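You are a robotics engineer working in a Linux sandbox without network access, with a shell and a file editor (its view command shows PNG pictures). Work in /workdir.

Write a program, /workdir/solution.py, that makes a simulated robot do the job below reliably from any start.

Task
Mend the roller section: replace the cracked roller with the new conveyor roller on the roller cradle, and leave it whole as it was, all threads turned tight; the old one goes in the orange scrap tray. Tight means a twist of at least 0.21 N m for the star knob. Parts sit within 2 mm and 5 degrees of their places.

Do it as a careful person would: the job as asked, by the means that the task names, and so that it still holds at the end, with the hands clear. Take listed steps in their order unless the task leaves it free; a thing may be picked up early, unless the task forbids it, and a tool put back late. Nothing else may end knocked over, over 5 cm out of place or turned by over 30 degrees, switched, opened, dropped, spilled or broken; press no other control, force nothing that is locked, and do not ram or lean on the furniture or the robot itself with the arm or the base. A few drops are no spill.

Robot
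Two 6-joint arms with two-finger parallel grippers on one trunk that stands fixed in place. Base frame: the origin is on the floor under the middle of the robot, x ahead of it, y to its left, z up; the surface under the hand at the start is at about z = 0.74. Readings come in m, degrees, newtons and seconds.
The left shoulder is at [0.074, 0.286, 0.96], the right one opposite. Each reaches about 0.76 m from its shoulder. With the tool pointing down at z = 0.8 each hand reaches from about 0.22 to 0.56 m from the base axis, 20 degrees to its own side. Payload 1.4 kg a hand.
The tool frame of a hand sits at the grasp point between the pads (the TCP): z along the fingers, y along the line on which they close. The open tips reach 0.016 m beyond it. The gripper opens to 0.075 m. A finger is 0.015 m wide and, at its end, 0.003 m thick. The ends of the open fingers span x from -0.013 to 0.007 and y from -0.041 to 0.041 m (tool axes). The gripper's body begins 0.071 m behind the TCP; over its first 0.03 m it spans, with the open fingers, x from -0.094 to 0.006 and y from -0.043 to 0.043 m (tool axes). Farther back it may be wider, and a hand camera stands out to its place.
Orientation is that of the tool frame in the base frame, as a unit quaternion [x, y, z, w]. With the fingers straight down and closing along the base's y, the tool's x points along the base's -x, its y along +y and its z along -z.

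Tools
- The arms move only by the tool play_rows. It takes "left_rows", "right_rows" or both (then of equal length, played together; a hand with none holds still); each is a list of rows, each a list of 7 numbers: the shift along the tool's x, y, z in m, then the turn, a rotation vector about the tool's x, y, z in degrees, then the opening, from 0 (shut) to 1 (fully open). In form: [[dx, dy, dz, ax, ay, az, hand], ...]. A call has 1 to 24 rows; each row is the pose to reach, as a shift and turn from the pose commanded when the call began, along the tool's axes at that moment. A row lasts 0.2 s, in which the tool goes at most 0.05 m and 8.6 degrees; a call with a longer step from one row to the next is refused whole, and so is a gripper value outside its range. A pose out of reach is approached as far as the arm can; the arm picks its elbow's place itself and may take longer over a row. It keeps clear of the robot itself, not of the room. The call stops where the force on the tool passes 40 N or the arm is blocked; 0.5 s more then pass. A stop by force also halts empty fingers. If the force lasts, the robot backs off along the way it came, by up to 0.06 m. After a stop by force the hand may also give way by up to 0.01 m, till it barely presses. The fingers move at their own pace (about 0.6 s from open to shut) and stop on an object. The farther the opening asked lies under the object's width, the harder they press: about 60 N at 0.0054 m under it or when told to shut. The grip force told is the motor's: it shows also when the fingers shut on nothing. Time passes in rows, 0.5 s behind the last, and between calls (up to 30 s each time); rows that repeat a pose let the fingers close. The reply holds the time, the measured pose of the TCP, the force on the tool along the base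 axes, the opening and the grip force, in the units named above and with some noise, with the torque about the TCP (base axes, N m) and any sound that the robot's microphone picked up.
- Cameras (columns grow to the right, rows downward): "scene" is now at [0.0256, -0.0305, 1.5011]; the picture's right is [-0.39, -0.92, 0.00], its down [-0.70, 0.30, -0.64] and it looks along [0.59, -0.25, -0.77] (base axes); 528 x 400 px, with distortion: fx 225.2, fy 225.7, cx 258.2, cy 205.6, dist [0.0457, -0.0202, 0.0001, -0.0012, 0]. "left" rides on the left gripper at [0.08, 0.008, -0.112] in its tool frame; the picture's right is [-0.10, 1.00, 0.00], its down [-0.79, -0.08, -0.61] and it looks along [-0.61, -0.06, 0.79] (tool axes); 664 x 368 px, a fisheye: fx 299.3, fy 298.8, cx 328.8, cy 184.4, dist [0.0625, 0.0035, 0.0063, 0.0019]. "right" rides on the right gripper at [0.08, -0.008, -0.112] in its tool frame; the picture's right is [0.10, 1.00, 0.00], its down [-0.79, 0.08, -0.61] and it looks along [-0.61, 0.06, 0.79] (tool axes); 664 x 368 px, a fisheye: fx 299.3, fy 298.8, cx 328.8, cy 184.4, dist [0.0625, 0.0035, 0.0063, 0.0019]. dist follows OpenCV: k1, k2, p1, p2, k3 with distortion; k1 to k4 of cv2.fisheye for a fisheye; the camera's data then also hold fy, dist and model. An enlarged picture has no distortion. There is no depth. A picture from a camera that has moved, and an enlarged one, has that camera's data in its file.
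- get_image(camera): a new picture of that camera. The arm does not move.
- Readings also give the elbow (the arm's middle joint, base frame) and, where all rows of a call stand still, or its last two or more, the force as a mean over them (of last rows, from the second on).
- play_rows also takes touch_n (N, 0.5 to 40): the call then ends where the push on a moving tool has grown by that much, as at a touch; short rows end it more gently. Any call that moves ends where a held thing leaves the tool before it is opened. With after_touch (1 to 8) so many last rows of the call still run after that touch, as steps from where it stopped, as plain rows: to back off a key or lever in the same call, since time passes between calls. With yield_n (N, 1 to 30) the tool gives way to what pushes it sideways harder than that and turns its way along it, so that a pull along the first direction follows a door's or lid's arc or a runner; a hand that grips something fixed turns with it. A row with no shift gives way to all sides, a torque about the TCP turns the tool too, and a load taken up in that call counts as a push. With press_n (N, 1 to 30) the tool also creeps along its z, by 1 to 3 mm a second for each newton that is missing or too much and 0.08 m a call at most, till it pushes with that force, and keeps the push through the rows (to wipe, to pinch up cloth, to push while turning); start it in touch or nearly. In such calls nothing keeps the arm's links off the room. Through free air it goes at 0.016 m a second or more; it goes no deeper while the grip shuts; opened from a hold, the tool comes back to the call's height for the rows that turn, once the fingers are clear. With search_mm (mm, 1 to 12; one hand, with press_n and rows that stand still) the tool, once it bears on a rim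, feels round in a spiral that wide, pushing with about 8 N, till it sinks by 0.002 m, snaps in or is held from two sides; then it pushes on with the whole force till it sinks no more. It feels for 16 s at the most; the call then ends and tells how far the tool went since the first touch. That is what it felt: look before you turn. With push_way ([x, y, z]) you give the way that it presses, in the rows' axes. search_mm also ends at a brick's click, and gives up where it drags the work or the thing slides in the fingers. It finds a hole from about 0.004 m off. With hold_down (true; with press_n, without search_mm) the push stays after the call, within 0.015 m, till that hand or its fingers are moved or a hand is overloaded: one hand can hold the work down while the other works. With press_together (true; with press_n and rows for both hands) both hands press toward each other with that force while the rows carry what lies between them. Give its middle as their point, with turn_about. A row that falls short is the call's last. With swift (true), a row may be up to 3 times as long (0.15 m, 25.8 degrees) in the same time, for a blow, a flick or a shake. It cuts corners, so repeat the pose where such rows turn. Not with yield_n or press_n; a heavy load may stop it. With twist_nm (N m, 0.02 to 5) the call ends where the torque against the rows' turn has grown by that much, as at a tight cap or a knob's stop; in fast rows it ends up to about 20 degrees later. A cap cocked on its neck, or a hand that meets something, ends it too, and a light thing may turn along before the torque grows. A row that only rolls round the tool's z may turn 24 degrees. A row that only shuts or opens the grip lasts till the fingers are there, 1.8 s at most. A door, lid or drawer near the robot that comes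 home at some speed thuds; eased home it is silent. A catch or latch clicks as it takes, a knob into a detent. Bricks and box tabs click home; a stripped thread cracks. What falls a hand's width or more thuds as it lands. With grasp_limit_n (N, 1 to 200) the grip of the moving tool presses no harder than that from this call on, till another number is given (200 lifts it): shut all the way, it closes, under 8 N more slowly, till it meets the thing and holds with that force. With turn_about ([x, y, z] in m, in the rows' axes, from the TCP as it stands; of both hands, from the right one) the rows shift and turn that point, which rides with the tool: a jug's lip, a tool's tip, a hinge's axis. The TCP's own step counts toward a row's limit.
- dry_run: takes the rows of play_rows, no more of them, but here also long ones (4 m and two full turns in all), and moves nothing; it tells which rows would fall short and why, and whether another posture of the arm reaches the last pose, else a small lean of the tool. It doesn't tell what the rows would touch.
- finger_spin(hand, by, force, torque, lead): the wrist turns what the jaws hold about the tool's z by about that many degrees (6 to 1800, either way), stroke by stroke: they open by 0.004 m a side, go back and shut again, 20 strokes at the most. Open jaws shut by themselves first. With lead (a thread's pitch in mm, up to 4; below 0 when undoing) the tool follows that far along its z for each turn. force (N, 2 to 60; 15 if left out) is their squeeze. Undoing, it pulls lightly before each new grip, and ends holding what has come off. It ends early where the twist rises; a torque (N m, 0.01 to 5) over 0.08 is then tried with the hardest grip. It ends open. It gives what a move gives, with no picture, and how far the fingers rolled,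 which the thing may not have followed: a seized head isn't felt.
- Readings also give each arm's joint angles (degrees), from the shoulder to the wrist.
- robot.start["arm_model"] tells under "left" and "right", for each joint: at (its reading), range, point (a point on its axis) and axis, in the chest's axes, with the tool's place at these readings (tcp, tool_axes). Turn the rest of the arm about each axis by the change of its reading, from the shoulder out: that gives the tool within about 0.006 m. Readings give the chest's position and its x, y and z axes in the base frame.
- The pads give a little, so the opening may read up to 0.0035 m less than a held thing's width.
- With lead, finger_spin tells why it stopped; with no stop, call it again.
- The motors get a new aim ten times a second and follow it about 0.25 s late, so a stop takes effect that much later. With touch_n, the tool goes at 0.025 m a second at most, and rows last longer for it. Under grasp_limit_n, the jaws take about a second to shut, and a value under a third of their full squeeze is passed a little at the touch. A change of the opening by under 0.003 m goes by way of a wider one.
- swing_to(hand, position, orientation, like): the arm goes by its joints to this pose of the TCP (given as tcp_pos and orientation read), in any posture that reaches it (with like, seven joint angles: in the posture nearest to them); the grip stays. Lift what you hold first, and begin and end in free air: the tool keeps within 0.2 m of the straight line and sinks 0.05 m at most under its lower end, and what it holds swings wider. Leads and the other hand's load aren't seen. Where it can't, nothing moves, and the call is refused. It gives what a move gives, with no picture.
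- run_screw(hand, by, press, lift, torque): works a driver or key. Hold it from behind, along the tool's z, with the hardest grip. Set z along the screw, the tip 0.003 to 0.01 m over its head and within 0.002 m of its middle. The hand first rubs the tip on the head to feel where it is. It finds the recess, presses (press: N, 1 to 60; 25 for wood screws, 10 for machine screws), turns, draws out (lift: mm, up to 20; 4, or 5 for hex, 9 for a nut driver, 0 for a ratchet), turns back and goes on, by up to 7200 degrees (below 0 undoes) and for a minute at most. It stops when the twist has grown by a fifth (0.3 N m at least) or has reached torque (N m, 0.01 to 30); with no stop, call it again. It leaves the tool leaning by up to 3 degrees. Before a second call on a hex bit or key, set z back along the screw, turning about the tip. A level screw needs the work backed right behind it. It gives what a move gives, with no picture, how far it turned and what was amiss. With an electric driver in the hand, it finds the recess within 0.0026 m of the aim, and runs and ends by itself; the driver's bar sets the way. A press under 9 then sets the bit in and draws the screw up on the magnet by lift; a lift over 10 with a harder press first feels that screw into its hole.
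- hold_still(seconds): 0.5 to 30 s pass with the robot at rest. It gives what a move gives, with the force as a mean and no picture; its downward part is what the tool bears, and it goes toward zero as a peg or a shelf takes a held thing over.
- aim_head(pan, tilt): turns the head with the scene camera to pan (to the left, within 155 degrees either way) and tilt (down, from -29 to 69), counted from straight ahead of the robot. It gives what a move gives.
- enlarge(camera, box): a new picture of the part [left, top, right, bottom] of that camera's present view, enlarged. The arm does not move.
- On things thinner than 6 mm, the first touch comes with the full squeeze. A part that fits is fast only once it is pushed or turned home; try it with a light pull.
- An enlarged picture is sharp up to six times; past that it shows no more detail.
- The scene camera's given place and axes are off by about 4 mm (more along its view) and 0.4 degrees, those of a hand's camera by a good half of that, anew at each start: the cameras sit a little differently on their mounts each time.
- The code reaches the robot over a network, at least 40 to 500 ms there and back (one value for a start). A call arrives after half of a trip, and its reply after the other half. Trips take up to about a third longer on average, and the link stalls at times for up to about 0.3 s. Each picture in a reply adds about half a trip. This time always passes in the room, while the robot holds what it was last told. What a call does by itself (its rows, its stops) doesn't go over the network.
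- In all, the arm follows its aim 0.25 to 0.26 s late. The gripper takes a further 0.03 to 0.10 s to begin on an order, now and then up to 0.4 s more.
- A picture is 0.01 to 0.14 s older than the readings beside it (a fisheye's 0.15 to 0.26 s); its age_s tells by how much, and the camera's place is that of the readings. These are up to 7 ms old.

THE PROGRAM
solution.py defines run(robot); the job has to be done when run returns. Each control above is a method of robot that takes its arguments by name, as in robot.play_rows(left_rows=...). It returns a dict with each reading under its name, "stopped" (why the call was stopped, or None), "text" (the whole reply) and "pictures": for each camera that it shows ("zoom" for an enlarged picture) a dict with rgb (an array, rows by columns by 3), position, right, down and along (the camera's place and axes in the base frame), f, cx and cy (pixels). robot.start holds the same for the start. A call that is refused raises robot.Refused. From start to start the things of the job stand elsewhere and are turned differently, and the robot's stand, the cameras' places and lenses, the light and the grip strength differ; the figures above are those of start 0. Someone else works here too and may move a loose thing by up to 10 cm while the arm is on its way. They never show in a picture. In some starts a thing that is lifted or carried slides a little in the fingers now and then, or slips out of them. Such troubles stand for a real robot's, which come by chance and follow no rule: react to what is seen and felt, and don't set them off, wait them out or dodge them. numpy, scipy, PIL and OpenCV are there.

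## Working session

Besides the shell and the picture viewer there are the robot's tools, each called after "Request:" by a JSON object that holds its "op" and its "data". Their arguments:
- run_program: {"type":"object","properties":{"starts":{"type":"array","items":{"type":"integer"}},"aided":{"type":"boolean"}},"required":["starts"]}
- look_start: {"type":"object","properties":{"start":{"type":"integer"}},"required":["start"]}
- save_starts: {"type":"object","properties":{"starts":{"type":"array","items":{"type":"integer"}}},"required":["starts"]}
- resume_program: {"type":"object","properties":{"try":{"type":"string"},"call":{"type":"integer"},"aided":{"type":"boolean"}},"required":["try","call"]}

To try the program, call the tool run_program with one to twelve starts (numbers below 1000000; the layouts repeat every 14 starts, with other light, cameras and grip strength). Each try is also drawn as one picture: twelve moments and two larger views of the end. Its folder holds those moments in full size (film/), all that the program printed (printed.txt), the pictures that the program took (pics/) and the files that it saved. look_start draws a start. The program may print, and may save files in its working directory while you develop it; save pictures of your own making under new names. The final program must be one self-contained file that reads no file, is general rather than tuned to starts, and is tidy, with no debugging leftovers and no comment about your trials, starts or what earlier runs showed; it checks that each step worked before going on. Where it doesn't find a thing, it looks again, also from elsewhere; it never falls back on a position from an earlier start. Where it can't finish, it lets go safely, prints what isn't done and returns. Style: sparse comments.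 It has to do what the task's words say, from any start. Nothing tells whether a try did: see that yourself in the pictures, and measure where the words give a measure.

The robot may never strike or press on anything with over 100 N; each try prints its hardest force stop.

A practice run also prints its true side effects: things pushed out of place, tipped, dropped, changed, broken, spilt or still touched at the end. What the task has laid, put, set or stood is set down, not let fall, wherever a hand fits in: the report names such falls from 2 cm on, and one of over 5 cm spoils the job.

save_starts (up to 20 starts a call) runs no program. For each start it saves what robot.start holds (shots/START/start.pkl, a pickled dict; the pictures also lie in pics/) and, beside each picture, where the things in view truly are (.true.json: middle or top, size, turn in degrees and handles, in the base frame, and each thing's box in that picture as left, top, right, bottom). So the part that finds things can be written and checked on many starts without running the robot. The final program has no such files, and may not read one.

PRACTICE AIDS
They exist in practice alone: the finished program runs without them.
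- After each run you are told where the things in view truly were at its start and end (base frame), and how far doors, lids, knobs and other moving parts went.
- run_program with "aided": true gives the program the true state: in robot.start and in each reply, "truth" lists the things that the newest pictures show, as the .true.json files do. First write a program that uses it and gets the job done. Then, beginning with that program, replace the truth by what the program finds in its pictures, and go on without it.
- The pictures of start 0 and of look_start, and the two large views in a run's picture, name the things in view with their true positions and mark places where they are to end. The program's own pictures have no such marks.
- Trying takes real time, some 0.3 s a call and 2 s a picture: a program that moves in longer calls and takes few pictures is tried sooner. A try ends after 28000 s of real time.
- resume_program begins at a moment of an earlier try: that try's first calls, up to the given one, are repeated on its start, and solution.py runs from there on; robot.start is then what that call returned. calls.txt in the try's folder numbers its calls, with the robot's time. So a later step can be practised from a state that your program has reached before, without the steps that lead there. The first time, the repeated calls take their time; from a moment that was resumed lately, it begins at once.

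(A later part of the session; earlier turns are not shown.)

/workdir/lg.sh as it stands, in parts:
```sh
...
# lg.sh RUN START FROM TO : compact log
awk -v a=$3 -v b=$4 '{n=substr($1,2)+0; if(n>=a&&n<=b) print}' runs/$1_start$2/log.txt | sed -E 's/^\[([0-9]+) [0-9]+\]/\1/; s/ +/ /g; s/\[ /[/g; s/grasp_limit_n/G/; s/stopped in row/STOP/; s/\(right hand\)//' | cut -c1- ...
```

Request:
{"op": "run_program", "data": {"starts": [14,15,16,17,18,19,20,21,22,23,24,27], "aided": true}}

```text
start 14: the program ran to its end; ended at 506 s after 266 calls; force stops 0; side effects: section rail0 is still touched; picture: runs/020_start14/film.png
truly, at the start (base frame, m): conveyor roller middle [0.515, -0.073, 0.785], turned -90.0 degrees; conveyor roller middle [0.515, -0.124, 0.785], turned -90.0 degrees; conveyor roller middle [0.515, -0.175, 0.785], turned -90.0 degrees; conveyor roller middle [0.3, -0.313, 0.753], turned 175.0 degrees; conveyor roller middle [0.515, -0.276, 0.785], turned -90.0 degrees; conveyor roller middle [0.515, -0.327, 0.785], turned -90.0 degrees; guide rail middle [0.455, -0.2, 0.8], turned -90.0 degrees; guide rail middle [0.575, -0.2, 0.8], turned -90.0 degrees; star knob middle [0.455, -0.2, 0.82], turned -90.0 degrees; star knob middle [0.575, -0.2, 0.82], turned -90.0 degrees; cracked roller middle [0.515, -0.225, 0.785], turned -90.0 degrees; orange scrap tray top [0.515, 0.11, 0.744], turned -90.0 degrees; bearing box middle [0.24, -0.04, 0.757], turned -95.0 degrees; photo eye box middle [0.28, -0.46, 0.755], turned -98.0 degrees; scrap tray middle [0.515, 0.11, 0.757], turned -90.0 degrees; roller cradle middle [0.515, -0.5, 0.749], turned -90.0 degrees
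truly, at the end (base frame, m): conveyor roller middle [0.515, -0.073, 0.785], turned -90.0 degrees; conveyor roller middle [0.515, -0.124, 0.785], turned -90.0 degrees; conveyor roller middle [0.515, -0.175, 0.785], turned -90.0 degrees; conveyor roller middle [0.516, -0.225, 0.785], turned -90.0 degrees; conveyor roller middle [0.515, -0.276, 0.785], turned -90.0 degrees; conveyor roller middle [0.515, -0.327, 0.785], turned -90.0 degrees; guide rail middle [0.456, -0.202, 0.84], turned 90.0 degrees; guide rail middle [0.575, -0.2, 0.8], turned -90.0 degrees; star knob middle [0.3, -0.17, 0.75], turned -75.0 degrees; star knob middle [0.575, -0.2, 0.82], turned -90.0 degrees; cracked roller middle [0.514, 0.109, 0.756], turned -90.0 degrees; orange scrap tray top [0.515, 0.11, 0.744], turned -90.0 degrees; bearing box middle [0.24, -0.04, 0.757], turned -95.0 degrees; roller cradle middle [0.515, -0.5, 0.749], turned -90.0 degrees; photo eye box middle [0.28, -0.46, 0.755], turned -98.0 degrees; scrap tray middle [0.515, 0.11, 0.757], turned -90.0 degrees
Not done: the guide rail does not go onto its stud and pins

start 15: the program ran to its end; ended at 568 s after 298 calls; force stops 0; side effects: section knob0 is still touched; picture: runs/020_start15/film.png
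truly, at the start (base frame, m): conveyor roller middle [0.515, -0.023, 0.785], turned -90.0 degrees; conveyor roller middle [0.515, -0.074, 0.785], turned -90.0 degrees; conveyor roller middle [0.515, -0.125, 0.785], turned -90.0 degrees; conveyor roller middle [0.662, -0.376, 0.752], turned -171.0 degrees; conveyor roller middle [0.515, -0.226, 0.785], turned -90.0 degrees; conveyor roller middle [0.515, -0.277, 0.785], turned -90.0 degrees; guide rail middle [0.455, -0.15, 0.8], turned -90.0 degrees; guide rail middle [0.575, -0.15, 0.8], turned -90.0 degrees; star knob middle [0.455, -0.15, 0.82], turned -90.0 degrees; star knob middle [0.575, -0.15, 0.82], turned -90.0 degrees; cracked roller middle [0.515, -0.175, 0.785], turned -90.0 degrees; orange scrap tray top [0.515, 0.16, 0.744], turned -90.0 degrees; bearing box middle [0.24, 0.01, 0.757], turned -95.0 degrees; photo eye box middle [0.28, -0.41, 0.755], turned -98.0 degrees; scrap tray middle [0.515, 0.16, 0.757], turned -90.0 degrees; roller cradle middle [0.515, -0.45, 0.749], turned -90.0 degrees
truly, at the end (base frame, m): conveyor roller middle [0.515, -0.023, 0.785], turned -90.0 degrees; conveyor roller middle [0.515, -0.074, 0.785], turned -90.0 degrees; conveyor roller middle [0.515, -0.125, 0.785], turned -90.0 degrees; conveyor roller middle [0.516, -0.175, 0.785], turned -90.0 degrees; conveyor roller middle [0.515, -0.226, 0.785], turned -90.0 degrees; conveyor roller middle [0.515, -0.277, 0.785], turned -90.0 degrees; guide rail middle [0.455, -0.15, 0.8], turned -90.0 degrees; guide rail middle [0.575, -0.15, 0.8], turned -90.0 degrees; star knob middle [0.455, -0.153, 0.841], turned 45.0 degrees; star knob middle [0.575, -0.15, 0.82], turned -90.0 degrees; cracked roller middle [0.518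, 0.166, 0.756], turned -90.0 degrees; orange scrap tray top [0.515, 0.16, 0.744], turned -90.0 degrees; bearing box middle [0.24, 0.01, 0.757], turned -95.0 degrees; roller cradle middle [0.515, -0.45, 0.749], turned -90.0 degrees; photo eye box middle [0.28, -0.41, 0.755], turned -98.0 degrees; scrap tray middle [0.515, 0.16, 0.757], turned -90.0 degrees
Not done: the star knob does not go onto its stud

start 16: the program ran to its end; ended at 374 s after 173 calls; force stops 0; side effects: none; picture: runs/020_start16/film.png
truly, at the start (base frame, m): conveyor roller middle [0.515, 0.027, 0.785], turned -90.0 degrees; conveyor roller middle [0.515, -0.024, 0.785], turned -90.0 degrees; conveyor roller middle [0.515, -0.075, 0.785], turned -90.0 degrees; conveyor roller middle [0.382, -0.305, 0.752], turned 167.0 degrees; conveyor roller middle [0.515, -0.176, 0.785], turned -90.0 degrees; conveyor roller middle [0.515, -0.227, 0.785], turned -90.0 degrees; guide rail middle [0.455, -0.1, 0.8], turned -90.0 degrees; guide rail middle [0.575, -0.1, 0.8], turned -90.0 degrees; star knob middle [0.455, -0.1, 0.82], turned -90.0 degrees; star knob middle [0.575, -0.1, 0.82], turned -90.0 degrees; cracked roller middle [0.515, -0.125, 0.785], turned -90.0 degrees; orange scrap tray top [0.515, 0.21, 0.744], turned -90.0 degrees; bearing box middle [0.24, 0.06, 0.757], turned -95.0 degrees; photo eye box middle [0.28, -0.36, 0.755], turned -98.0 degrees; scrap tray middle [0.515, 0.21, 0.757], turned -90.0 degrees; roller cradle middle [0.515, -0.4, 0.749], turned -90.0 degrees
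truly, at the end (base frame, m): conveyor roller middle [0.515, 0.027, 0.785], turned -90.0 degrees; conveyor roller middle [0.515, -0.024, 0.785], turned -90.0 degrees; conveyor roller middle [0.515, -0.075, 0.785], turned -90.0 degrees; conveyor roller middle [0.382, -0.305, 0.752], turned 167.0 degrees; conveyor roller middle [0.515, -0.176, 0.785], turned -90.0 degrees; conveyor roller middle [0.515, -0.227, 0.785], turned -90.0 degrees; guide rail middle [0.38, -0.05, 0.75], turned -90.0 degrees; guide rail middle [0.575, -0.1, 0.8], turned -90.0 degrees; star knob middle [0.304, -0.067, 0.75], turned -75.0 degrees; star knob middle [0.575, -0.1, 0.82], turned -90.0 degrees; cracked roller middle [0.499, 0.209, 0.756], turned -90.0 degrees; orange scrap tray top [0.515, 0.21, 0.744], turned -90.0 degrees; scrap tray middle [0.515, 0.21, 0.757], turned -90.0 degrees; bearing box middle [0.24, 0.06, 0.757], turned -95.0 degrees; photo eye box middle [0.28, -0.36, 0.755], turned -98.0 degrees; leaflet middle [0.829, -0.042, 0.873], turned -89.0 degrees
Not done: the cracked roller is not where it was

start 17: the program ran to its end; ended at 538 s after 330 calls; force stops 0; side effects: section rail0 is still touched; picture: runs/020_start17/film.png
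truly, at the start (base frame, m): conveyor roller middle [0.515, -0.073, 0.785], turned -90.0 degrees; conveyor roller middle [0.515, -0.124, 0.785], turned -90.0 degrees; conveyor roller middle [0.515, -0.175, 0.785], turned -90.0 degrees; conveyor roller middle [0.522, -0.602, 0.752], turned -45.0 degrees; conveyor roller middle [0.515, -0.276, 0.785], turned -90.0 degrees; conveyor roller middle [0.515, -0.327, 0.785], turned -90.0 degrees; guide rail middle [0.455, -0.2, 0.8], turned -90.0 degrees; guide rail middle [0.575, -0.2, 0.8], turned -90.0 degrees; star knob middle [0.455, -0.2, 0.82], turned -90.0 degrees; star knob middle [0.575, -0.2, 0.82], turned -90.0 degrees; cracked roller middle [0.515, -0.225, 0.785], turned -90.0 degrees; orange scrap tray top [0.515, 0.11, 0.744], turned -90.0 degrees; bearing box middle [0.24, -0.04, 0.757], turned -95.0 degrees; photo eye box middle [0.28, -0.46, 0.755], turned -98.0 degrees; scrap tray middle [0.515, 0.11, 0.757], turned -90.0 degrees; roller cradle middle [0.515, -0.5, 0.749], turned -90.0 degrees
truly, at the end (base frame, m): conveyor roller middle [0.515, -0.073, 0.785], turned -90.0 degrees; conveyor roller middle [0.515, -0.124, 0.785], turned -90.0 degrees; conveyor roller middle [0.515, -0.175, 0.785], turned -90.0 degrees; conveyor roller middle [0.516, -0.225, 0.785], turned -90.0 degrees; conveyor roller middle [0.515, -0.276, 0.785], turned -90.0 degrees; conveyor roller middle [0.515, -0.327, 0.785], turned -90.0 degrees; guide rail middle [0.456, -0.202, 0.838], turned -90.0 degrees; guide rail middle [0.575, -0.2, 0.8], turned -90.0 degrees; star knob middle [0.297, -0.166, 0.75], turned -69.0 degrees; star knob middle [0.575, -0.2, 0.82], turned -90.0 degrees; cracked roller middle [0.512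, 0.109, 0.756], turned -90.0 degrees; orange scrap tray top [0.515, 0.11, 0.744], turned -90.0 degrees; leaflet middle [0.734, -0.197, 0.873], turned -96.0 degrees; bearing box middle [0.24, -0.04, 0.757], turned -95.0 degrees; roller cradle middle [0.515, -0.5, 0.749], turned -90.0 degrees; photo eye box middle [0.28, -0.46, 0.755], turned -98.0 degrees
Not done: the guide rail does not go onto its stud and pins

start 18: the program ran to its end; ended at 394 s after 221 calls; force stops 0; side effects: none; picture: runs/020_start18/film.png
truly, at the start (base frame, m): conveyor roller middle [0.515, -0.073, 0.785], turned -90.0 degrees; conveyor roller middle [0.515, -0.124, 0.785], turned -90.0 degrees; conveyor roller middle [0.515, -0.175, 0.785], turned -90.0 degrees; conveyor roller middle [0.64, -0.361, 0.752], turned -179.0 degrees; conveyor roller middle [0.515, -0.276, 0.785], turned -90.0 degrees; conveyor roller middle [0.515, -0.327, 0.785], turned -90.0 degrees; guide rail middle [0.455, -0.2, 0.8], turned -90.0 degrees; guide rail middle [0.575, -0.2, 0.8], turned -90.0 degrees; star knob middle [0.455, -0.2, 0.82], turned -90.0 degrees; star knob middle [0.575, -0.2, 0.82], turned -90.0 degrees; cracked roller middle [0.515, -0.225, 0.785], turned -90.0 degrees; orange scrap tray top [0.515, 0.11, 0.744], turned -90.0 degrees; photo eye box middle [0.28, -0.46, 0.755], turned -98.0 degrees; bearing box middle [0.24, -0.04, 0.757], turned -95.0 degrees; scrap tray middle [0.515, 0.11, 0.757], turned -90.0 degrees; roller cradle middle [0.515, -0.5, 0.749], turned -90.0 degrees
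truly, at the end (base frame, m): conveyor roller middle [0.515, -0.073, 0.785], turned -90.0 degrees; conveyor roller middle [0.515, -0.124, 0.785], turned -90.0 degrees; conveyor roller middle [0.515, -0.175, 0.785], turned -90.0 degrees; conveyor roller middle [0.516, -0.226, 0.785], turned -90.0 degrees; conveyor roller middle [0.515, -0.276, 0.785], turned -90.0 degrees; conveyor roller middle [0.515, -0.327, 0.785], turned -90.0 degrees; guide rail middle [0.375, -0.211, 0.75], turned -90.0 degrees; guide rail middle [0.575, -0.2, 0.8], turned -90.0 degrees; star knob middle [0.3, -0.167, 0.75], turned -70.0 degrees; star knob middle [0.575, -0.2, 0.82], turned -90.0 degrees; cracked roller middle [0.515, 0.11, 0.756], turned -90.0 degrees; orange scrap tray top [0.515, 0.11, 0.744], turned -90.0 degrees; roller cradle middle [0.515, -0.5, 0.749], turned -90.0 degrees; bearing box middle [0.24, -0.04, 0.757], turned -95.0 degrees; scrap tray middle [0.515, 0.11, 0.757], turned -90.0 degrees; photo eye box middle [0.28, -0.46, 0.755], turned -98.0 degrees
Not done: the new roller does not sit in its place

start 19: the program ran to its end; ended at 753 s after 418 calls; force stops 0; side effects: none; picture: runs/020_start19/film.png
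truly, at the start (base frame, m): conveyor roller middle [0.515, 0.027, 0.785], turned -90.0 degrees; conveyor roller middle [0.515, -0.024, 0.785], turned -90.0 degrees; conveyor roller middle [0.515, -0.075, 0.785], turned -90.0 degrees; conveyor roller middle [0.328, -0.141, 0.752], turned 19.0 degrees; conveyor roller middle [0.515, -0.176, 0.785], turned -90.0 degrees; conveyor roller middle [0.515, -0.227, 0.785], turned -90.0 degrees; guide rail middle [0.455, -0.1, 0.8], turned -90.0 degrees; guide rail middle [0.575, -0.1, 0.8], turned -90.0 degrees; star knob middle [0.455, -0.1, 0.82], turned -90.0 degrees; star knob middle [0.575, -0.1, 0.82], turned -90.0 degrees; cracked roller middle [0.515, -0.125, 0.785], turned -90.0 degrees; orange scrap tray top [0.515, 0.21, 0.744], turned -90.0 degrees; bearing box middle [0.24, 0.06, 0.757], turned -95.0 degrees; photo eye box middle [0.28, -0.36, 0.755], turned -98.0 degrees; scrap tray middle [0.515, 0.21, 0.757], turned -90.0 degrees; roller cradle middle [0.515, -0.4, 0.749], turned -90.0 degrees
truly, at the end (base frame, m): conveyor roller middle [0.515, 0.027, 0.785], turned -90.0 degrees; conveyor roller middle [0.515, -0.024, 0.785], turned -90.0 degrees; conveyor roller middle [0.515, -0.075, 0.785], turned -90.0 degrees; conveyor roller middle [0.516, -0.125, 0.785], turned -90.0 degrees; conveyor roller middle [0.515, -0.176, 0.785], turned -90.0 degrees; conveyor roller middle [0.515, -0.227, 0.785], turned -90.0 degrees; guide rail middle [0.455, -0.1, 0.8], turned -90.0 degrees; guide rail middle [0.575, -0.1, 0.8], turned -90.0 degrees; star knob middle [0.455, -0.1, 0.82], turned 40.0 degrees; star knob middle [0.575, -0.1, 0.82], turned -125.0 degrees; cracked roller middle [0.512, 0.218,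 0.756], turned -89.0 degrees; orange scrap tray top [0.515, 0.21, 0.744], turned -90.0 degrees; photo eye box middle [0.28, -0.36, 0.755], turned -98.0 degrees

start 20: the program ran to its end; ended at 70 s after 33 calls; force stops 1, the hardest at 40 N; side effects: section knob0 is still touched; picture: runs/020_start20/film.png
truly, at the start (base frame, m): conveyor roller middle [0.515, -0.023, 0.785], turned -90.0 degrees; conveyor roller middle [0.515, -0.074, 0.785], turned -90.0 degrees; conveyor roller middle [0.515, -0.125, 0.785], turned -90.0 degrees; conveyor roller middle [0.611, -0.451, 0.752], turned 170.0 degrees; conveyor roller middle [0.515, -0.226, 0.785], turned -90.0 degrees; conveyor roller middle [0.515, -0.277, 0.785], turned -90.0 degrees; guide rail middle [0.455, -0.15, 0.8], turned -90.0 degrees; guide rail middle [0.575, -0.15, 0.8], turned -90.0 degrees; star knob middle [0.455, -0.15, 0.82], turned -90.0 degrees; star knob middle [0.575, -0.15, 0.82], turned -90.0 degrees; cracked roller middle [0.515, -0.175, 0.785], turned -90.0 degrees; orange scrap tray top [0.515, 0.16, 0.744], turned -90.0 degrees; bearing box middle [0.24, 0.01, 0.757], turned -95.0 degrees; photo eye box middle [0.28, -0.41, 0.755], turned -98.0 degrees; scrap tray middle [0.515, 0.16, 0.757], turned -90.0 degrees; roller cradle middle [0.515, -0.45, 0.749], turned -90.0 degrees
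truly, at the end (base frame, m): conveyor roller middle [0.515, -0.023, 0.785], turned -90.0 degrees; conveyor roller middle [0.515, -0.074, 0.785], turned -90.0 degrees; conveyor roller middle [0.515, -0.125, 0.785], turned -90.0 degrees; conveyor roller middle [0.611, -0.451, 0.752], turned 170.0 degrees; conveyor roller middle [0.515, -0.226, 0.785], turned -90.0 degrees; conveyor roller middle [0.515, -0.277, 0.785], turned -90.0 degrees; guide rail middle [0.455, -0.15, 0.8], turned -90.0 degrees; guide rail middle [0.575, -0.15, 0.8], turned -90.0 degrees; star knob middle [0.455, -0.15, 0.821], turned 151.0 degrees; star knob middle [0.575, -0.15, 0.82], turned -90.0 degrees; cracked roller middle [0.515, -0.175, 0.785], turned -90.0 degrees; orange scrap tray top [0.515, 0.16, 0.744], turned -90.0 degrees; bearing box middle [0.24, 0.01, 0.757], turned -95.0 degrees; roller cradle middle [0.515, -0.45, 0.749], turned -90.0 degrees; photo eye box middle [0.28, -0.41, 0.755], turned -98.0 degrees; scrap tray middle [0.515, 0.16, 0.757], turned -90.0 degrees
Not done: the right arm stopped in row 7 (right hand): the force on the tool passed its limit at 40 N (the readings are from after the stop); the commanded pose is now the measured one

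start 21: the program ran to its end; ended at 777 s after 440 calls; force stops 0; side effects: none; picture: runs/020_start21/film.png
truly, at the start (base frame, m): conveyor roller middle [0.515, 0.027, 0.785], turned -90.0 degrees; conveyor roller middle [0.515, -0.024, 0.785], turned -90.0 degrees; conveyor roller middle [0.515, -0.075, 0.785], turned -90.0 degrees; conveyor roller middle [0.671, -0.376, 0.752], turned 66.0 degrees; conveyor roller middle [0.515, -0.176, 0.785], turned -90.0 degrees; conveyor roller middle [0.515, -0.227, 0.785], turned -90.0 degrees; guide rail middle [0.455, -0.1, 0.8], turned -90.0 degrees; guide rail middle [0.575, -0.1, 0.8], turned -90.0 degrees; star knob middle [0.455, -0.1, 0.82], turned -90.0 degrees; star knob middle [0.575, -0.1, 0.82], turned -90.0 degrees; cracked roller middle [0.515, -0.125, 0.785], turned -90.0 degrees; orange scrap tray top [0.515, 0.21, 0.744], turned -90.0 degrees; bearing box middle [0.24, 0.06, 0.757], turned -95.0 degrees; photo eye box middle [0.28, -0.36, 0.755], turned -98.0 degrees; scrap tray middle [0.515, 0.21, 0.757], turned -90.0 degrees; roller cradle middle [0.515, -0.4, 0.749], turned -90.0 degrees
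truly, at the end (base frame, m): conveyor roller middle [0.515, 0.027, 0.785], turned -90.0 degrees; conveyor roller middle [0.515, -0.024, 0.785], turned -90.0 degrees; conveyor roller middle [0.515, -0.075, 0.785], turned -90.0 degrees; conveyor roller middle [0.516, -0.125, 0.785], turned 90.0 degrees; conveyor roller middle [0.515, -0.176, 0.785], turned -90.0 degrees; conveyor roller middle [0.515, -0.227, 0.785], turned -90.0 degrees; guide rail middle [0.455, -0.1, 0.8], turned -90.0 degrees; guide rail middle [0.575, -0.1, 0.8], turned -90.0 degrees; star knob middle [0.455, -0.1, 0.82], turned 19.0 degrees; star knob middle [0.575, -0.1, 0.82], turned -119.0 degrees; cracked roller middle [0.512, 0.211, 0.756], turned -90.0 degrees; orange scrap tray top [0.515, 0.21, 0.744], turned -90.0 degrees; photo eye box middle [0.28, -0.36, 0.755], turned -98.0 degrees

start 22: the program ran to its end; ended at 648 s after 345 calls; force stops 0; side effects: section knob0 is still touched; picture: runs/020_start22/film.png
truly, at the start (base frame, m): conveyor roller middle [0.515, -0.023, 0.785], turned -90.0 degrees; conveyor roller middle [0.515, -0.074, 0.785], turned -90.0 degrees; conveyor roller middle [0.515, -0.125, 0.785], turned -90.0 degrees; conveyor roller middle [0.35, -0.205, 0.752], turned -157.0 degrees; conveyor roller middle [0.515, -0.226, 0.785], turned -90.0 degrees; conveyor roller middle [0.515, -0.277, 0.785], turned -90.0 degrees; guide rail middle [0.455, -0.15, 0.8], turned -90.0 degrees; guide rail middle [0.575, -0.15, 0.8], turned -90.0 degrees; star knob middle [0.455, -0.15, 0.82], turned -90.0 degrees; star knob middle [0.575, -0.15, 0.82], turned -90.0 degrees; cracked roller middle [0.515, -0.175, 0.785], turned -90.0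 degrees; orange scrap tray top [0.515, 0.16, 0.744], turned -90.0 degrees; bearing box middle [0.24, 0.01, 0.757], turned -95.0 degrees; photo eye box middle [0.28, -0.41, 0.755], turned -98.0 degrees; scrap tray middle [0.515, 0.16, 0.757], turned -90.0 degrees; roller cradle middle [0.515, -0.45, 0.749], turned -90.0 degrees
truly, at the end (base frame, m): conveyor roller middle [0.515, -0.023, 0.785], turned -90.0 degrees; conveyor roller middle [0.515, -0.074, 0.785], turned -90.0 degrees; conveyor roller middle [0.515, -0.125, 0.785], turned -90.0 degrees; conveyor roller middle [0.516, -0.175, 0.785], turned -90.0 degrees; conveyor roller middle [0.515, -0.226, 0.785], turned -90.0 degrees; conveyor roller middle [0.515, -0.277, 0.785], turned -90.0 degrees; guide rail middle [0.455, -0.15, 0.8], turned -90.0 degrees; guide rail middle [0.575, -0.15, 0.8], turned -90.0 degrees; star knob middle [0.457, -0.152, 0.842], turned 45.0 degrees; star knob middle [0.575, -0.15, 0.82], turned -90.0 degrees; cracked roller middle [0.512, 0.16, 0.756], turned -90.0 degrees; orange scrap tray top [0.515, 0.16, 0.744], turned -90.0 degrees; leaflet middle [0.736, -0.077, 0.873], turned -85.0 degrees; bearing box middle [0.24, 0.01, 0.757], turned -95.0 degrees; roller cradle middle [0.515, -0.45, 0.749], turned -90.0 degrees; photo eye box middle [0.28, -0.41, 0.755], turned -98.0 degrees
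Not done: the star knob does not go onto its stud

start 23: the program ran to its end; ended at 695 s after 427 calls; force stops 0; side effects: none; picture: runs/020_start23/film.png
truly, at the start (base frame, m): conveyor roller middle [0.515, 0.027, 0.785], turned -90.0 degrees; conveyor roller middle [0.515, -0.024, 0.785], turned -90.0 degrees; conveyor roller middle [0.515, -0.075, 0.785], turned -90.0 degrees; conveyor roller middle [0.4, -0.311, 0.752], turned 59.0 degrees; conveyor roller middle [0.515, -0.176, 0.785], turned -90.0 degrees; conveyor roller middle [0.515, -0.227, 0.785], turned -90.0 degrees; guide rail middle [0.455, -0.1, 0.8], turned -90.0 degrees; guide rail middle [0.575, -0.1, 0.8], turned -90.0 degrees; star knob middle [0.455, -0.1, 0.82], turned -90.0 degrees; star knob middle [0.575, -0.1, 0.82], turned -90.0 degrees; cracked roller middle [0.515, -0.125, 0.785], turned -90.0 degrees; orange scrap tray top [0.515, 0.21, 0.744], turned -90.0 degrees; bearing box middle [0.24, 0.06, 0.757], turned -95.0 degrees; photo eye box middle [0.28, -0.36, 0.755], turned -98.0 degrees; scrap tray middle [0.515, 0.21, 0.757], turned -90.0 degrees; roller cradle middle [0.515, -0.4, 0.749], turned -90.0 degrees
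truly, at the end (base frame, m): conveyor roller middle [0.515, 0.027, 0.785], turned -90.0 degrees; conveyor roller middle [0.515, -0.024, 0.785], turned -90.0 degrees; conveyor roller middle [0.515, -0.075, 0.785], turned -90.0 degrees; conveyor roller middle [0.516, -0.125, 0.785], turned 90.0 degrees; conveyor roller middle [0.515, -0.176, 0.785], turned -90.0 degrees; conveyor roller middle [0.515, -0.227, 0.785], turned -90.0 degrees; guide rail middle [0.455, -0.1, 0.8], turned -90.0 degrees; guide rail middle [0.575, -0.1, 0.8], turned -90.0 degrees; star knob middle [0.455, -0.1, 0.82], turned 19.0 degrees; star knob middle [0.575, -0.1, 0.82], turned -125.0 degrees; cracked roller middle [0.514, 0.214, 0.756], turned -89.0 degrees; orange scrap tray top [0.515, 0.21, 0.744], turned -90.0 degrees; photo eye box middle [0.28, -0.36, 0.755], turned -98.0 degrees

start 24: the program ran to its end; ended at 332 s after 207 calls; force stops 0; side effects: none; picture: runs/020_start24/film.png
truly, at the start (base frame, m): conveyor roller middle [0.515, -0.023, 0.785], turned -90.0 degrees; conveyor roller middle [0.515, -0.074, 0.785], turned -90.0 degrees; conveyor roller middle [0.515, -0.125, 0.785], turned -90.0 degrees; conveyor roller middle [0.503, -0.568, 0.752], turned -56.0 degrees; conveyor roller middle [0.515, -0.226, 0.785], turned -90.0 degrees; conveyor roller middle [0.515, -0.277, 0.785], turned -90.0 degrees; guide rail middle [0.455, -0.15, 0.8], turned -90.0 degrees; guide rail middle [0.575, -0.15, 0.8], turned -90.0 degrees; star knob middle [0.455, -0.15, 0.82], turned -90.0 degrees; star knob middle [0.575, -0.15, 0.82], turned -90.0 degrees; cracked roller middle [0.515, -0.175, 0.785], turned -90.0 degrees; orange scrap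 tray top [0.515, 0.16, 0.744], turned -90.0 degrees; bearing box middle [0.24, 0.01, 0.757], turned -95.0 degrees; photo eye box middle [0.28, -0.41, 0.755], turned -98.0 degrees; scrap tray middle [0.515, 0.16, 0.757], turned -90.0 degrees; roller cradle middle [0.531, -0.48, 0.749], turned -54.0 degrees
truly, at the end (base frame, m): conveyor roller middle [0.515, -0.023, 0.785], turned -90.0 degrees; conveyor roller middle [0.515, -0.074, 0.785], turned -90.0 degrees; conveyor roller middle [0.515, -0.125, 0.785], turned -90.0 degrees; conveyor roller middle [0.516, -0.175, 0.785], turned -90.0 degrees; conveyor roller middle [0.515, -0.226, 0.785], turned -90.0 degrees; conveyor roller middle [0.515, -0.277, 0.785], turned -90.0 degrees; guide rail middle [0.365, -0.168, 0.75], turned -91.0 degrees; guide rail middle [0.575, -0.15, 0.8], turned -90.0 degrees; star knob middle [0.305, -0.117, 0.75], turned -76.0 degrees; star knob middle [0.575, -0.15, 0.82], turned -90.0 degrees; cracked roller middle [0.514, 0.16, 0.756], turned -90.0 degrees; orange scrap tray top [0.515, 0.16, 0.744], turned -90.0 degrees; bearing box middle [0.24, 0.01, 0.757], turned -95.0 degrees; photo eye box middle [0.28, -0.41, 0.755], turned -98.0 degrees; scrap tray middle [0.515, 0.16, 0.757], turned -90.0 degrees; roller cradle middle [0.531, -0.48, 0.749], turned -54.0 degrees
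Not done: the new roller does not sit in its place

start 27: the program ran to its end; ended at 679 s after 464 calls; force stops 0; side effects: none; picture: runs/020_start27/film.png
truly, at the start (base frame, m): conveyor roller middle [0.515, 0.027, 0.785], turned -90.0 degrees; conveyor roller middle [0.515, -0.024, 0.785], turned -90.0 degrees; conveyor roller middle [0.515, -0.075, 0.785], turned -90.0 degrees; conveyor roller middle [0.55, -0.308, 0.752], turned 110.0 degrees; conveyor roller middle [0.515, -0.176, 0.785], turned -90.0 degrees; conveyor roller middle [0.515, -0.227, 0.785], turned -90.0 degrees; guide rail middle [0.455, -0.1, 0.8], turned -90.0 degrees; guide rail middle [0.575, -0.1, 0.8], turned -90.0 degrees; star knob middle [0.455, -0.1, 0.82], turned -90.0 degrees; star knob middle [0.575, -0.1, 0.82], turned -90.0 degrees; cracked roller middle [0.515, -0.125, 0.785], turned -90.0 degrees; orange scrap tray top [0.515, 0.21, 0.744], turned -90.0 degrees; bearing box middle [0.24, 0.06, 0.757], turned -95.0 degrees; photo eye box middle [0.28, -0.36, 0.755], turned -98.0 degrees; roller cradle middle [0.515, -0.4, 0.749], turned -90.0 degrees; scrap tray middle [0.515, 0.21, 0.757], turned -90.0 degrees
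truly, at the end (base frame, m): conveyor roller middle [0.515, 0.027, 0.785], turned -90.0 degrees; conveyor roller middle [0.515, -0.024, 0.785], turned -90.0 degrees; conveyor roller middle [0.515, -0.075, 0.785], turned -90.0 degrees; conveyor roller middle [0.516, -0.126, 0.785], turned 90.0 degrees; conveyor roller middle [0.515, -0.176, 0.785], turned -90.0 degrees; conveyor roller middle [0.515, -0.227, 0.785], turned -90.0 degrees; guide rail middle [0.455, -0.1, 0.8], turned -90.0 degrees; guide rail middle [0.575, -0.1, 0.8], turned -90.0 degrees; star knob middle [0.455, -0.1, 0.82], turned 11.0 degrees; star knob middle [0.575, -0.1, 0.82], turned -122.0 degrees; cracked roller middle [0.515, 0.209, 0.756], turned -90.0 degrees; orange scrap tray top [0.515, 0.21, 0.744], turned -90.0 degrees; photo eye box middle [0.28, -0.36, 0.755], turned -98.0 degrees
```

```bash
cd /workdir; for s in 14 15 17 19 21 22 23 27; do echo "== $s"; grep -E "  (tip|down|sink|felt|pressed|started)|  off" runs/020_start$s/log.txt | sed -E 's/^\[([0-9]+) [0-9]+\] +/\1/; s/ +/ /g; s/\[ /[/g; s/ r-?[0-9.]+$//' | tr '\n' ';' | cut -c1-1500; echo; done
```

```text
== 14
184tip [50.2 -25.9 -8.6] [-7.8 -26.0 6.7] y0.0 p-14.8;185tip [54.5 -25.3 -5.4] [-3.7 -25.5 9.1] y0.2 p-14.0;185tip [54.5 -25.3 -5.4] [-3.7 -25.5 9.1] y0.2 p-14.0;186down [-1.0 -25.0 -5.9] y0.0 p-0.4;190off [0.4 0.6 -0.4 0.0 -1.3 -0.1];218sink [-58.2 -0.0 42.8] y90.0 p0.2;219sink [-58.1 0.0 42.4] y90.0 p0.3;220felt [-57.1 -0.5 42.8] y90.3 p-0.0;221sink [-57.1 -0.4 42.3] y90.3 p-0.1;222felt [-55.0 -1.2 42.8] y90.2 p-0.3;223sink [-54.8 -1.4 42.2] y90.1 p-0.4;236sink [-59.6 0.6 43.9] y89.9 p0.3;237sink [-58.8 0.8 42.2] y89.9 p0.4;238felt [-58.0 1.1 42.6] y90.4 p0.2;239sink [-57.8 0.8 42.3] y90.4 p0.1;240felt [-56.2 -0.2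 42.7] y90.1 p-0.2;241sink [-56.0 -0.1 42.4] y90.3 p-0.1;247sink [-58.8 0.9 42.6] y89.8 p0.2;248sink [-58.6 1.0 42.4] y89.8 p0.2;249felt [-57.5 1.3 42.8] y90.1 p0.3;250sink [-57.7 1.6 42.5] y90.2 p0.3;251felt [-55.8 1.2 43.0] y90.1 p0.4;252sink [-55.7 1.2 42.6] y90.0 p0.4;260sink [-58.7 0.9 43.4] y89.7 p0.0;261sink [-58.5 0.7 43.0] y89.7 p0.0;262felt [-58.5 1.2 43.0] y90.2 p0.1;263sink [-58.1 1.1 42.8] y90.2 p0.2;264felt [-56.3 1.3 43.3] y90.2 p0.4;265sink [-56.2 1.3 42.8] y90.2 p0.5;

== 15
190tip [58.4 -25.7 -5.4] [-0.1 -25.6 8.2] y-0.2 p-13.0;190tip [58.4 -25.7 -5.4] [-0.1 -25.6 8.2] y-0.2 p-13.0;191down [1.5 -25.7 -5.4] y-0.1 p0.0;195off [1.9 0.7 -1.6 0.0 -1.2 -0.3];221sink [-59.0 0.5 42.2] y89.9 p0.3;222sink [-60.1 -0.3 36.2] y89.9 p0.0;223sink [-59.9 -0.5 30.3] y89.9 p0.1;224sink [-60.4 0.5 24.4] y90.2 p-0.0;225sink [-60.0 -0.4 18.6] y90.1 p0.1;226sink [-60.4 -0.3 13.2] y90.1 p0.1;227sink [-60.5 -1.0 8.9] y89.9 p0.0;228pressed [-60.3 -0.8 8.4] y89.9 p-0.1;233off [-0.4 -0.7 -2.0 -0.0 -0.1 -0.0];254sink [-58.5 0.6 42.7] y165.9 p-0.3;255sink [-58.4 0.5 42.4] y165.9 p-0.3;256felt [-57.9 0.4 42.7] y166.2 p-0.4;257sink [-57.9 0.5 42.4] y166.2 p-0.5;258felt [-56.1 0.5 42.7] y166.2 p-0.5;259sink [-55.9 0.4 42.5] y166.2 p-0.8;268sink [-58.9 1.4 43.0] y166.0 p-0.2;269sink [-58.7 1.2 42.7] y166.0 p-0.2;270felt [-56.8 1.3 42.6] y166.1 p-0.6;271sink [-56.8 1.9 42.6] y166.1 p-0.6;272felt [-55.7 1.8 43.2] y166.0 p-0.8;273sink [-55.5 1.4 42.5] y165.9 p-0.9;280sink [-58.6 1.9 42.7] y166.3 p-0.5;281sink [-58.4 1.7 42.3] y166.3 p-0.6;282felt [-56.5 2.2 42.7] y166.6 p-0.8;283sink [-56.3 2.0 42.4] y166.4 p-0.9;284felt [-56.0 2.0 42.7] y166.4 p-1.0;285sink [-55.8 1.9 42.5] y166.4 p-1.0;292sink [-58.1 2.0 43.5] y166.2 p-0.7;293sink [-57.8 1.9 42.4] y166.2 p-0.7;294felt [-55.6 1.1 42.5] y166.3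 p-0.7;295sink [-55.6 1.1 42.2] y166.3 p-0.7;296felt [-55.7 0.0 42.3] y166.3 p-0.8;297sink [-55.4 0.1 42.2] y166.3 p-0.9;

== 17
216tip [51.6 -25.8 -9.9] [-6.5 -25.6 5.1] y-0.1 p-14.5;217tip [52.1 -25.9 -7.9] [-5.9 -25.8 7.4] y-0.1 p-14.7;218tip [50.7 -26.0 -17.6] [-7.3 -25.9 -2.1] y-0.1 p-15.0;219tip [52.1 -25.8 -7.6] [-5.9 -25.6 7.7] y-0.2 p-14.8;231tip [51.8 -24.8 -8.4] [-6.3 -24.7 6.7] y-0.1 p-14.6;232tip [55.3 -24.7 -5.4] [-2.9 -24.6 9.2] y-0.1 p-14.1;232tip [55.3 -24.7 -5.4] [-2.9 -24.6 9.2] y-0.1 p-14.1;233down [0.6 -24.5 -5.4] y0.0 p-0.1;237off [4.9 0.2 -2.2 0.0 0.3 -0.1];239off [2.4 0.2 -1.5 0.0 -0.9 -0.1];264sink [-58.9 0.7 43.6] y90.2 p0.2;265sink [-58.9 0.3 42.7] y90.0 p0.3;266felt [-57.5 -0.4 43.1] y90.2 p0.0;267sink [-57.1 -1.1 43.1] y90.1 p0.0;268felt [-56.6 -1.3 42.7] y90.2 p0.2;269sink [-56.7 -1.1 42.5] y90.2 p0.0;287sink [-57.8 0.7 42.6] y89.8 p0.3;288sink [-57.9 1.1 42.5] y89.8 p0.4;289felt [-56.4 -0.9 42.8] y90.2 p0.0;290sink [-56.1 -0.9 42.6] y90.1 p0.1;291felt [-55.4 -1.4 42.6] y90.1 p0.1;292sink [-55.4 -1.3 42.4] y90.1 p0.1;307sink [-58.8 0.3 43.6] y90.1 p0.2;308sink [-58.8 0.3 43.3] y90.1 p0.2;309felt [-57.3 0.1 43.4] y90.0 p0.2;310sink [-57.2 0.1 43.2] y90.1 p0.2;311felt [-56.5 -1.2 43.2] y89.9 p-0.2;312sink [-56.5 -1.0 42.9] y89.9 p-0.2;324sink [-59.2 0.9 43.8] y90.2 p0.1;325sink [-59.1 0.9 43.4] y90.2 p0.1;326felt [-58.4 1.0 43.1] y90.1 p-0.2;327sink [-58.3 0.6 42.8] y89.9 p-0.2;328felt [-56.2 0.1 43.2] y90.0 p0.2;329sink [-56.1 0.1 43.0] y90.0 p0.1;

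== 19
185tip [58.3 -25.1 -6.3] [-0.1 -25.3 7.4] y0.2 p-13.2;185tip [58.3 -25.1 -6.3] [-0.1 -25.3 7.4] y0.2 p-13.2;186down [2.3 -24.1 -5.7] y0.2 p-0.4;190off [2.9 0.1 -1.6 0.0 -0.3 0.3];192off [0.4 0.3 -1.7 0.0 -2.5 0.2];222sink [-58.4 0.7 45.0] y90.0 p0.3;223sink [-58.0 0.7 42.9] y90.0 p0.3;224felt [-60.3 0.1 38.6] y90.0 p0.4;225sink [-59.7 0.0 33.2] y90.0 p0.6;226sink [-60.1 0.4 29.6] y90.0 p0.7;227sink [-61.0 1.1 24.6] y90.1 p0.3;228sink [-60.3 0.7 21.7] y90.0 p0.4;229felt [-61.2 -0.1 17.8] y89.7 p0.3;230sink [-60.2 0.4 15.1] y89.7 p0.5;246sink [-59.1 0.6 43.7] y90.1 p0.3;247sink [-60.3 -0.2 37.4] y90.1 p0.2;248sink [-60.1 -0.4 31.7] y90.0 p0.2;249sink [-60.2 -0.4 25.9] y90.0 p0.2;250sink [-60.8 0.6 20.4] y90.2 p0.1;251sink [-60.8 -0.3 15.6] y89.9 p0.1;252sink [-60.9 -0.4 10.2] y89.9 p0.1;253pressed [-60.3 -0.3 8.1] y89.9 p0.0;258off [-0.8 -0.5 -2.1 0.1 -0.3 0.2];287sink [-58.2 0.8 43.1] y-107.6 p-0.4;288sink [-57.6 0.9 41.4] y-107.6 p-0.6;289felt [-60.2 0.1 35.1] y-107.6 p-0.1;290sink [-59.9 0.3 34.6] y-107.7 p-0.2;293started [-60.2 -1.1 34.0] y42.6 p-0.2;362off [0.4 0.9 -1.1 0.0 0.0 2.1];

== 21
198tip [51.6 -25.8 -8.3] [-6.5 -26.1 6.6] y0.2 p-14.5;199tip [51.7 -25.6 -8.1] [-6.3 -25.9 7.4] y0.3 p-14.9;200tip [50.8 -27.0 -14.9] [-7.1 -27.2 0.9] y0.3 p-15.2;201tip [51.2 -26.9 -9.8] [-6.7 -27.0 5.9] y0.1 p-15.2;212tip [51.0 -24.2 -9.5] [-7.0 -24.2 5.7] y-0.0 p-14.7;213tip [50.9 -23.7 -7.6] [-7.1 -23.6 7.8] y-0.1 p-14.9;214tip [50.9 -24.6 -14.2] [-7.1 -24.6 1.3] y-0.0 p-14.9;215tip [51.6 -25.3 -7.3] [-6.4 -24.8 7.9] y-0.5 p-14.7;227tip [58.3 -26.2 -5.2] [-0.2 -26.0 8.1] y-0.2 p-12.8;227tip [58.3 -26.2 -5.2] [-0.2 -26.0 8.1] y-0.2 p-12.8;228down [0.1 -26.4 -4.8] y0.1 p-0.4;232off [3.0 0.1 -1.3 0.0 -0.5 0.3];234off [3.7 0.1 -2.1 0.0 -1.0 0.3];236off [2.2 -0.1 -1.3 0.0 -0.8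 0.4];264sink [-58.6 0.4 42.3] y89.6 p0.1;265sink [-59.8 0.3 35.4] y89.8 p0.0;266sink [-60.0 0.1 27.9] y89.8 p0.2;267sink [-59.6 0.1 20.6] y89.8 p0.0;268sink [-59.9 0.1 13.4] y89.8 p0.1;269sink [-59.4 -1.1 10.4] y89.7 p-0.0;270pressed [-59.3 -1.1 8.5] y89.8 p-0.2;275off [-0.6 -0.6 -1.6 0.0 -0.2 -0.1];300sink [-59.2 0.2 40.6] y-126.7 p-0.5;301sink [-59.7 0.7 35.7] y-126.7 p-0.7;304started [-60.4 0.2 33.9] y23.8 p0.3;382off [-0.7 0.1 0.9 -0.0 0.3 -17.7];

== 22
187tip [53.1 -25.6 -8.0] [-5.1 -25.4 6.6] y-0.2 p-14.1;188tip [52.8 -25.8 -8.8] [-5.3 -25.8 6.1] y-0.1 p-14.3;189tip [52.1 -25.3 -13.2] [-6.0 -25.4 1.8] y0.0 p-14.4;190tip [57.9 -25.3 -3.5] [-0.5 -24.9 10.4] y-0.4 p-13.4;191down [2.6 -24.3 -3.4] y-0.1 p0.2;195off [1.4 0.3 -1.5 0.0 -1.6 -0.4];216sink [-58.7 0.9 44.7] y90.1 p0.1;217sink [-58.8 1.2 44.5] y90.0 p-0.1;218felt [-57.7 0.3 44.8] y90.2 p-0.0;219sink [-57.6 0.2 44.6] y90.2 p0.0;220felt [-56.6 -0.0 45.1] y90.3 p0.0;221sink [-56.4 -0.1 44.8] y90.3 p0.0;233sink [-58.2 1.4 45.2] y90.1 p0.3;234sink [-57.8 1.5 44.0] y90.1 p0.3;235felt [-57.9 1.3 44.1] y90.0 p0.1;236sink [-57.7 1.2 43.8] y90.0 p0.3;237felt [-55.8 -0.3 44.1] y90.0 p-0.1;238sink [-55.5 0.3 44.1] y90.2 p-0.1;255sink [-59.0 0.6 43.1] y90.0 p0.2;256sink [-58.7 0.6 42.9] y90.0 p0.2;257felt [-58.6 0.0 43.2] y90.5 p0.0;258sink [-58.3 -0.3 43.3] y90.3 p0.2;259felt [-62.0 -1.3 34.5] y90.3 p0.0;260sink [-61.0 -1.4 25.5] y90.1 p0.2;261sink [-61.4 -1.1 17.0] y90.1 p0.1;262sink [-61.2 -0.4 9.6] y90.1 p0.1;263pressed [-60.9 -0.9 8.9] y90.1 p0.2;268off [-0.6 -0.7 -2.1 0.1 -0.5 0.0];298sink [-57.8 1.0 45.3] y165.3 p-0.6;299sink [-58.8 1.3 42.1] y165.3 p-0.5;300sink [-58.9 1.8 41.7] y165.3 p-0.5;301felt [-56.9 1.0 42.0] y165.7 p-0.8;302sink [-56.8 1.5 41.8] y165.6 p-0.8;303felt [-56.6 0.7 41.9] y165.5 p-0.7;304sink [-56.4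 0.7 41.6] y165.5 p-0.8;313sink [-59.4 1.1 43.0] y165.3 p-0.1;314sink [-58.7 0.6 41.5] y165.3 p-0.2;315felt [-56.8 1.1 41.5] y165.1 p-0.2;316sink [-56.6 0.8 4

== 23
201tip [53.2 -26.8 -7.9] [-4.9 -26.5 6.7] y-0.2 p-14.1;202tip [56.9 -25.8 -6.2] [-1.4 -25.6 7.9] y-0.3 p-13.6;202tip [56.9 -25.8 -6.2] [-1.4 -25.6 7.9] y-0.3 p-13.6;203down [2.0 -25.5 -6.3] y-0.1 p-0.1;207off [4.1 0.4 -2.2 0.0 -0.5 0.0];209off [1.9 0.1 -2.9 0.1 -2.9 0.3];211off [0.6 0.3 -1.3 0.0 -1.7 0.7];238sink [-60.5 -0.1 38.2] y90.2 p0.2;239sink [-59.7 0.3 33.3] y90.2 p0.3;240sink [-60.0 0.2 28.3] y90.2 p0.3;241sink [-60.1 0.1 23.8] y90.2 p0.3;242sink [-60.1 0.1 19.2] y90.2 p0.2;243sink [-60.3 -0.3 15.2] y90.1 p0.1;244sink [-60.5 -0.0 10.9] y89.9 p0.1;245pressed [-60.6 -0.2 7.0] y89.9 p0.1;250off [0.2 -0.4 -3.4 -0.1 -0.8 0.0];252off [-0.2 1.2 -1.7 -0.5 -0.9 -0.1];283sink [-59.3 0.8 42.2] y-126.9 p-0.3;284sink [-59.5 0.7 41.6] y-126.9 p-0.3;285felt [-60.3 0.9 36.0] y-126.8 p-0.0;286sink [-60.1 1.5 35.3] y-126.9 p-0.1;289started [-60.5 -0.6 33.9] y23.2 p-0.3;364off [0.0 0.6 -0.9 -0.1 -0.2 -13.9];

== 27
208tip [59.1 -24.5 -5.9] [0.6 -24.6 7.3] y0.1 p-12.7;208tip [59.1 -24.5 -5.9] [0.6 -24.6 7.3] y0.1 p-12.7;209down [2.7 -24.6 -6.3] y0.1 p0.1;213off [3.5 1.0 -1.4 -0.0 0.1 -0.1];215off [2.5 0.8 -2.1 -0.0 -1.5 -0.2];217off [-0.6 -0.2 -0.9 -0.0 -2.5 0.0];245sink [-59.3 1.2 43.9] y89.9 p-0.1;246sink [-59.2 1.5 44.2] y90.1 p0.3;247felt [-57.3 0.3 44.0] y90.5 p0.5;248sink [-57.4 0.6 43.9] y90.2 p0.4;249felt [-56.4 -0.1 43.9] y90.4 p0.1;250sink [-56.3 -0.3 43.8] y90.4 p0.1;263sink [-59.8 1.7 42.6] y90.0 p0.3;264sink [-59.4 1.5 42.1] y90.0 p0.3;265felt [-60.8 -0.0 38.3] y90.3 p-0.4;266sink [-60.6 -0.3 34.5] y90.3 p-0.4;267sink [-60.7 -0.5 30.7] y90.3 p-0.4;268sink [-60.9 -0.4 27.2] y90.3 p-0.4;269sink [-61.2 -0.3 22.8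] y90.3 p-0.4;270sink [-61.2 -0.2 17.6] y90.3 p-0.4;271sink [-61.8 -0.5 12.7] y90.1 p-0.4;272pressed [-62.0 0.1 8.4] y90.1 p-0.4;277off [0.5 2.3 -2.0 0.4 -0.5 -0.0];279off [-0.1 2.2 0.1 -0.0 -0.3 -0.3];308sink [-59.5 -0.6 41.3] y-133.3 p-0.1;309sink [-60.2 -0.1 38.4] y-133.3 p-0.3;312started [-59.5 -0.3 34.7] y17.1 p0.0;387off [-0.4 0.9 0.5 -0.0 0.2 -15.3];389off [-0.2 1.1 0.9 0.0 0.1 -13.6];391off [-1.2 1.2 0.4 0.0 0.6 -9.9];400off [1.1 1.6 -1.2 0.0 -0.0 -2.0];402off [2.1 0.6 0.7 0.0 -0.4 3.7];404off [-2.1 -0.0 1.3 -0.0 -0.3 -1.9];413off [-0.7 0.7 -0.8 -0.0 -0.0 -20.7];
```

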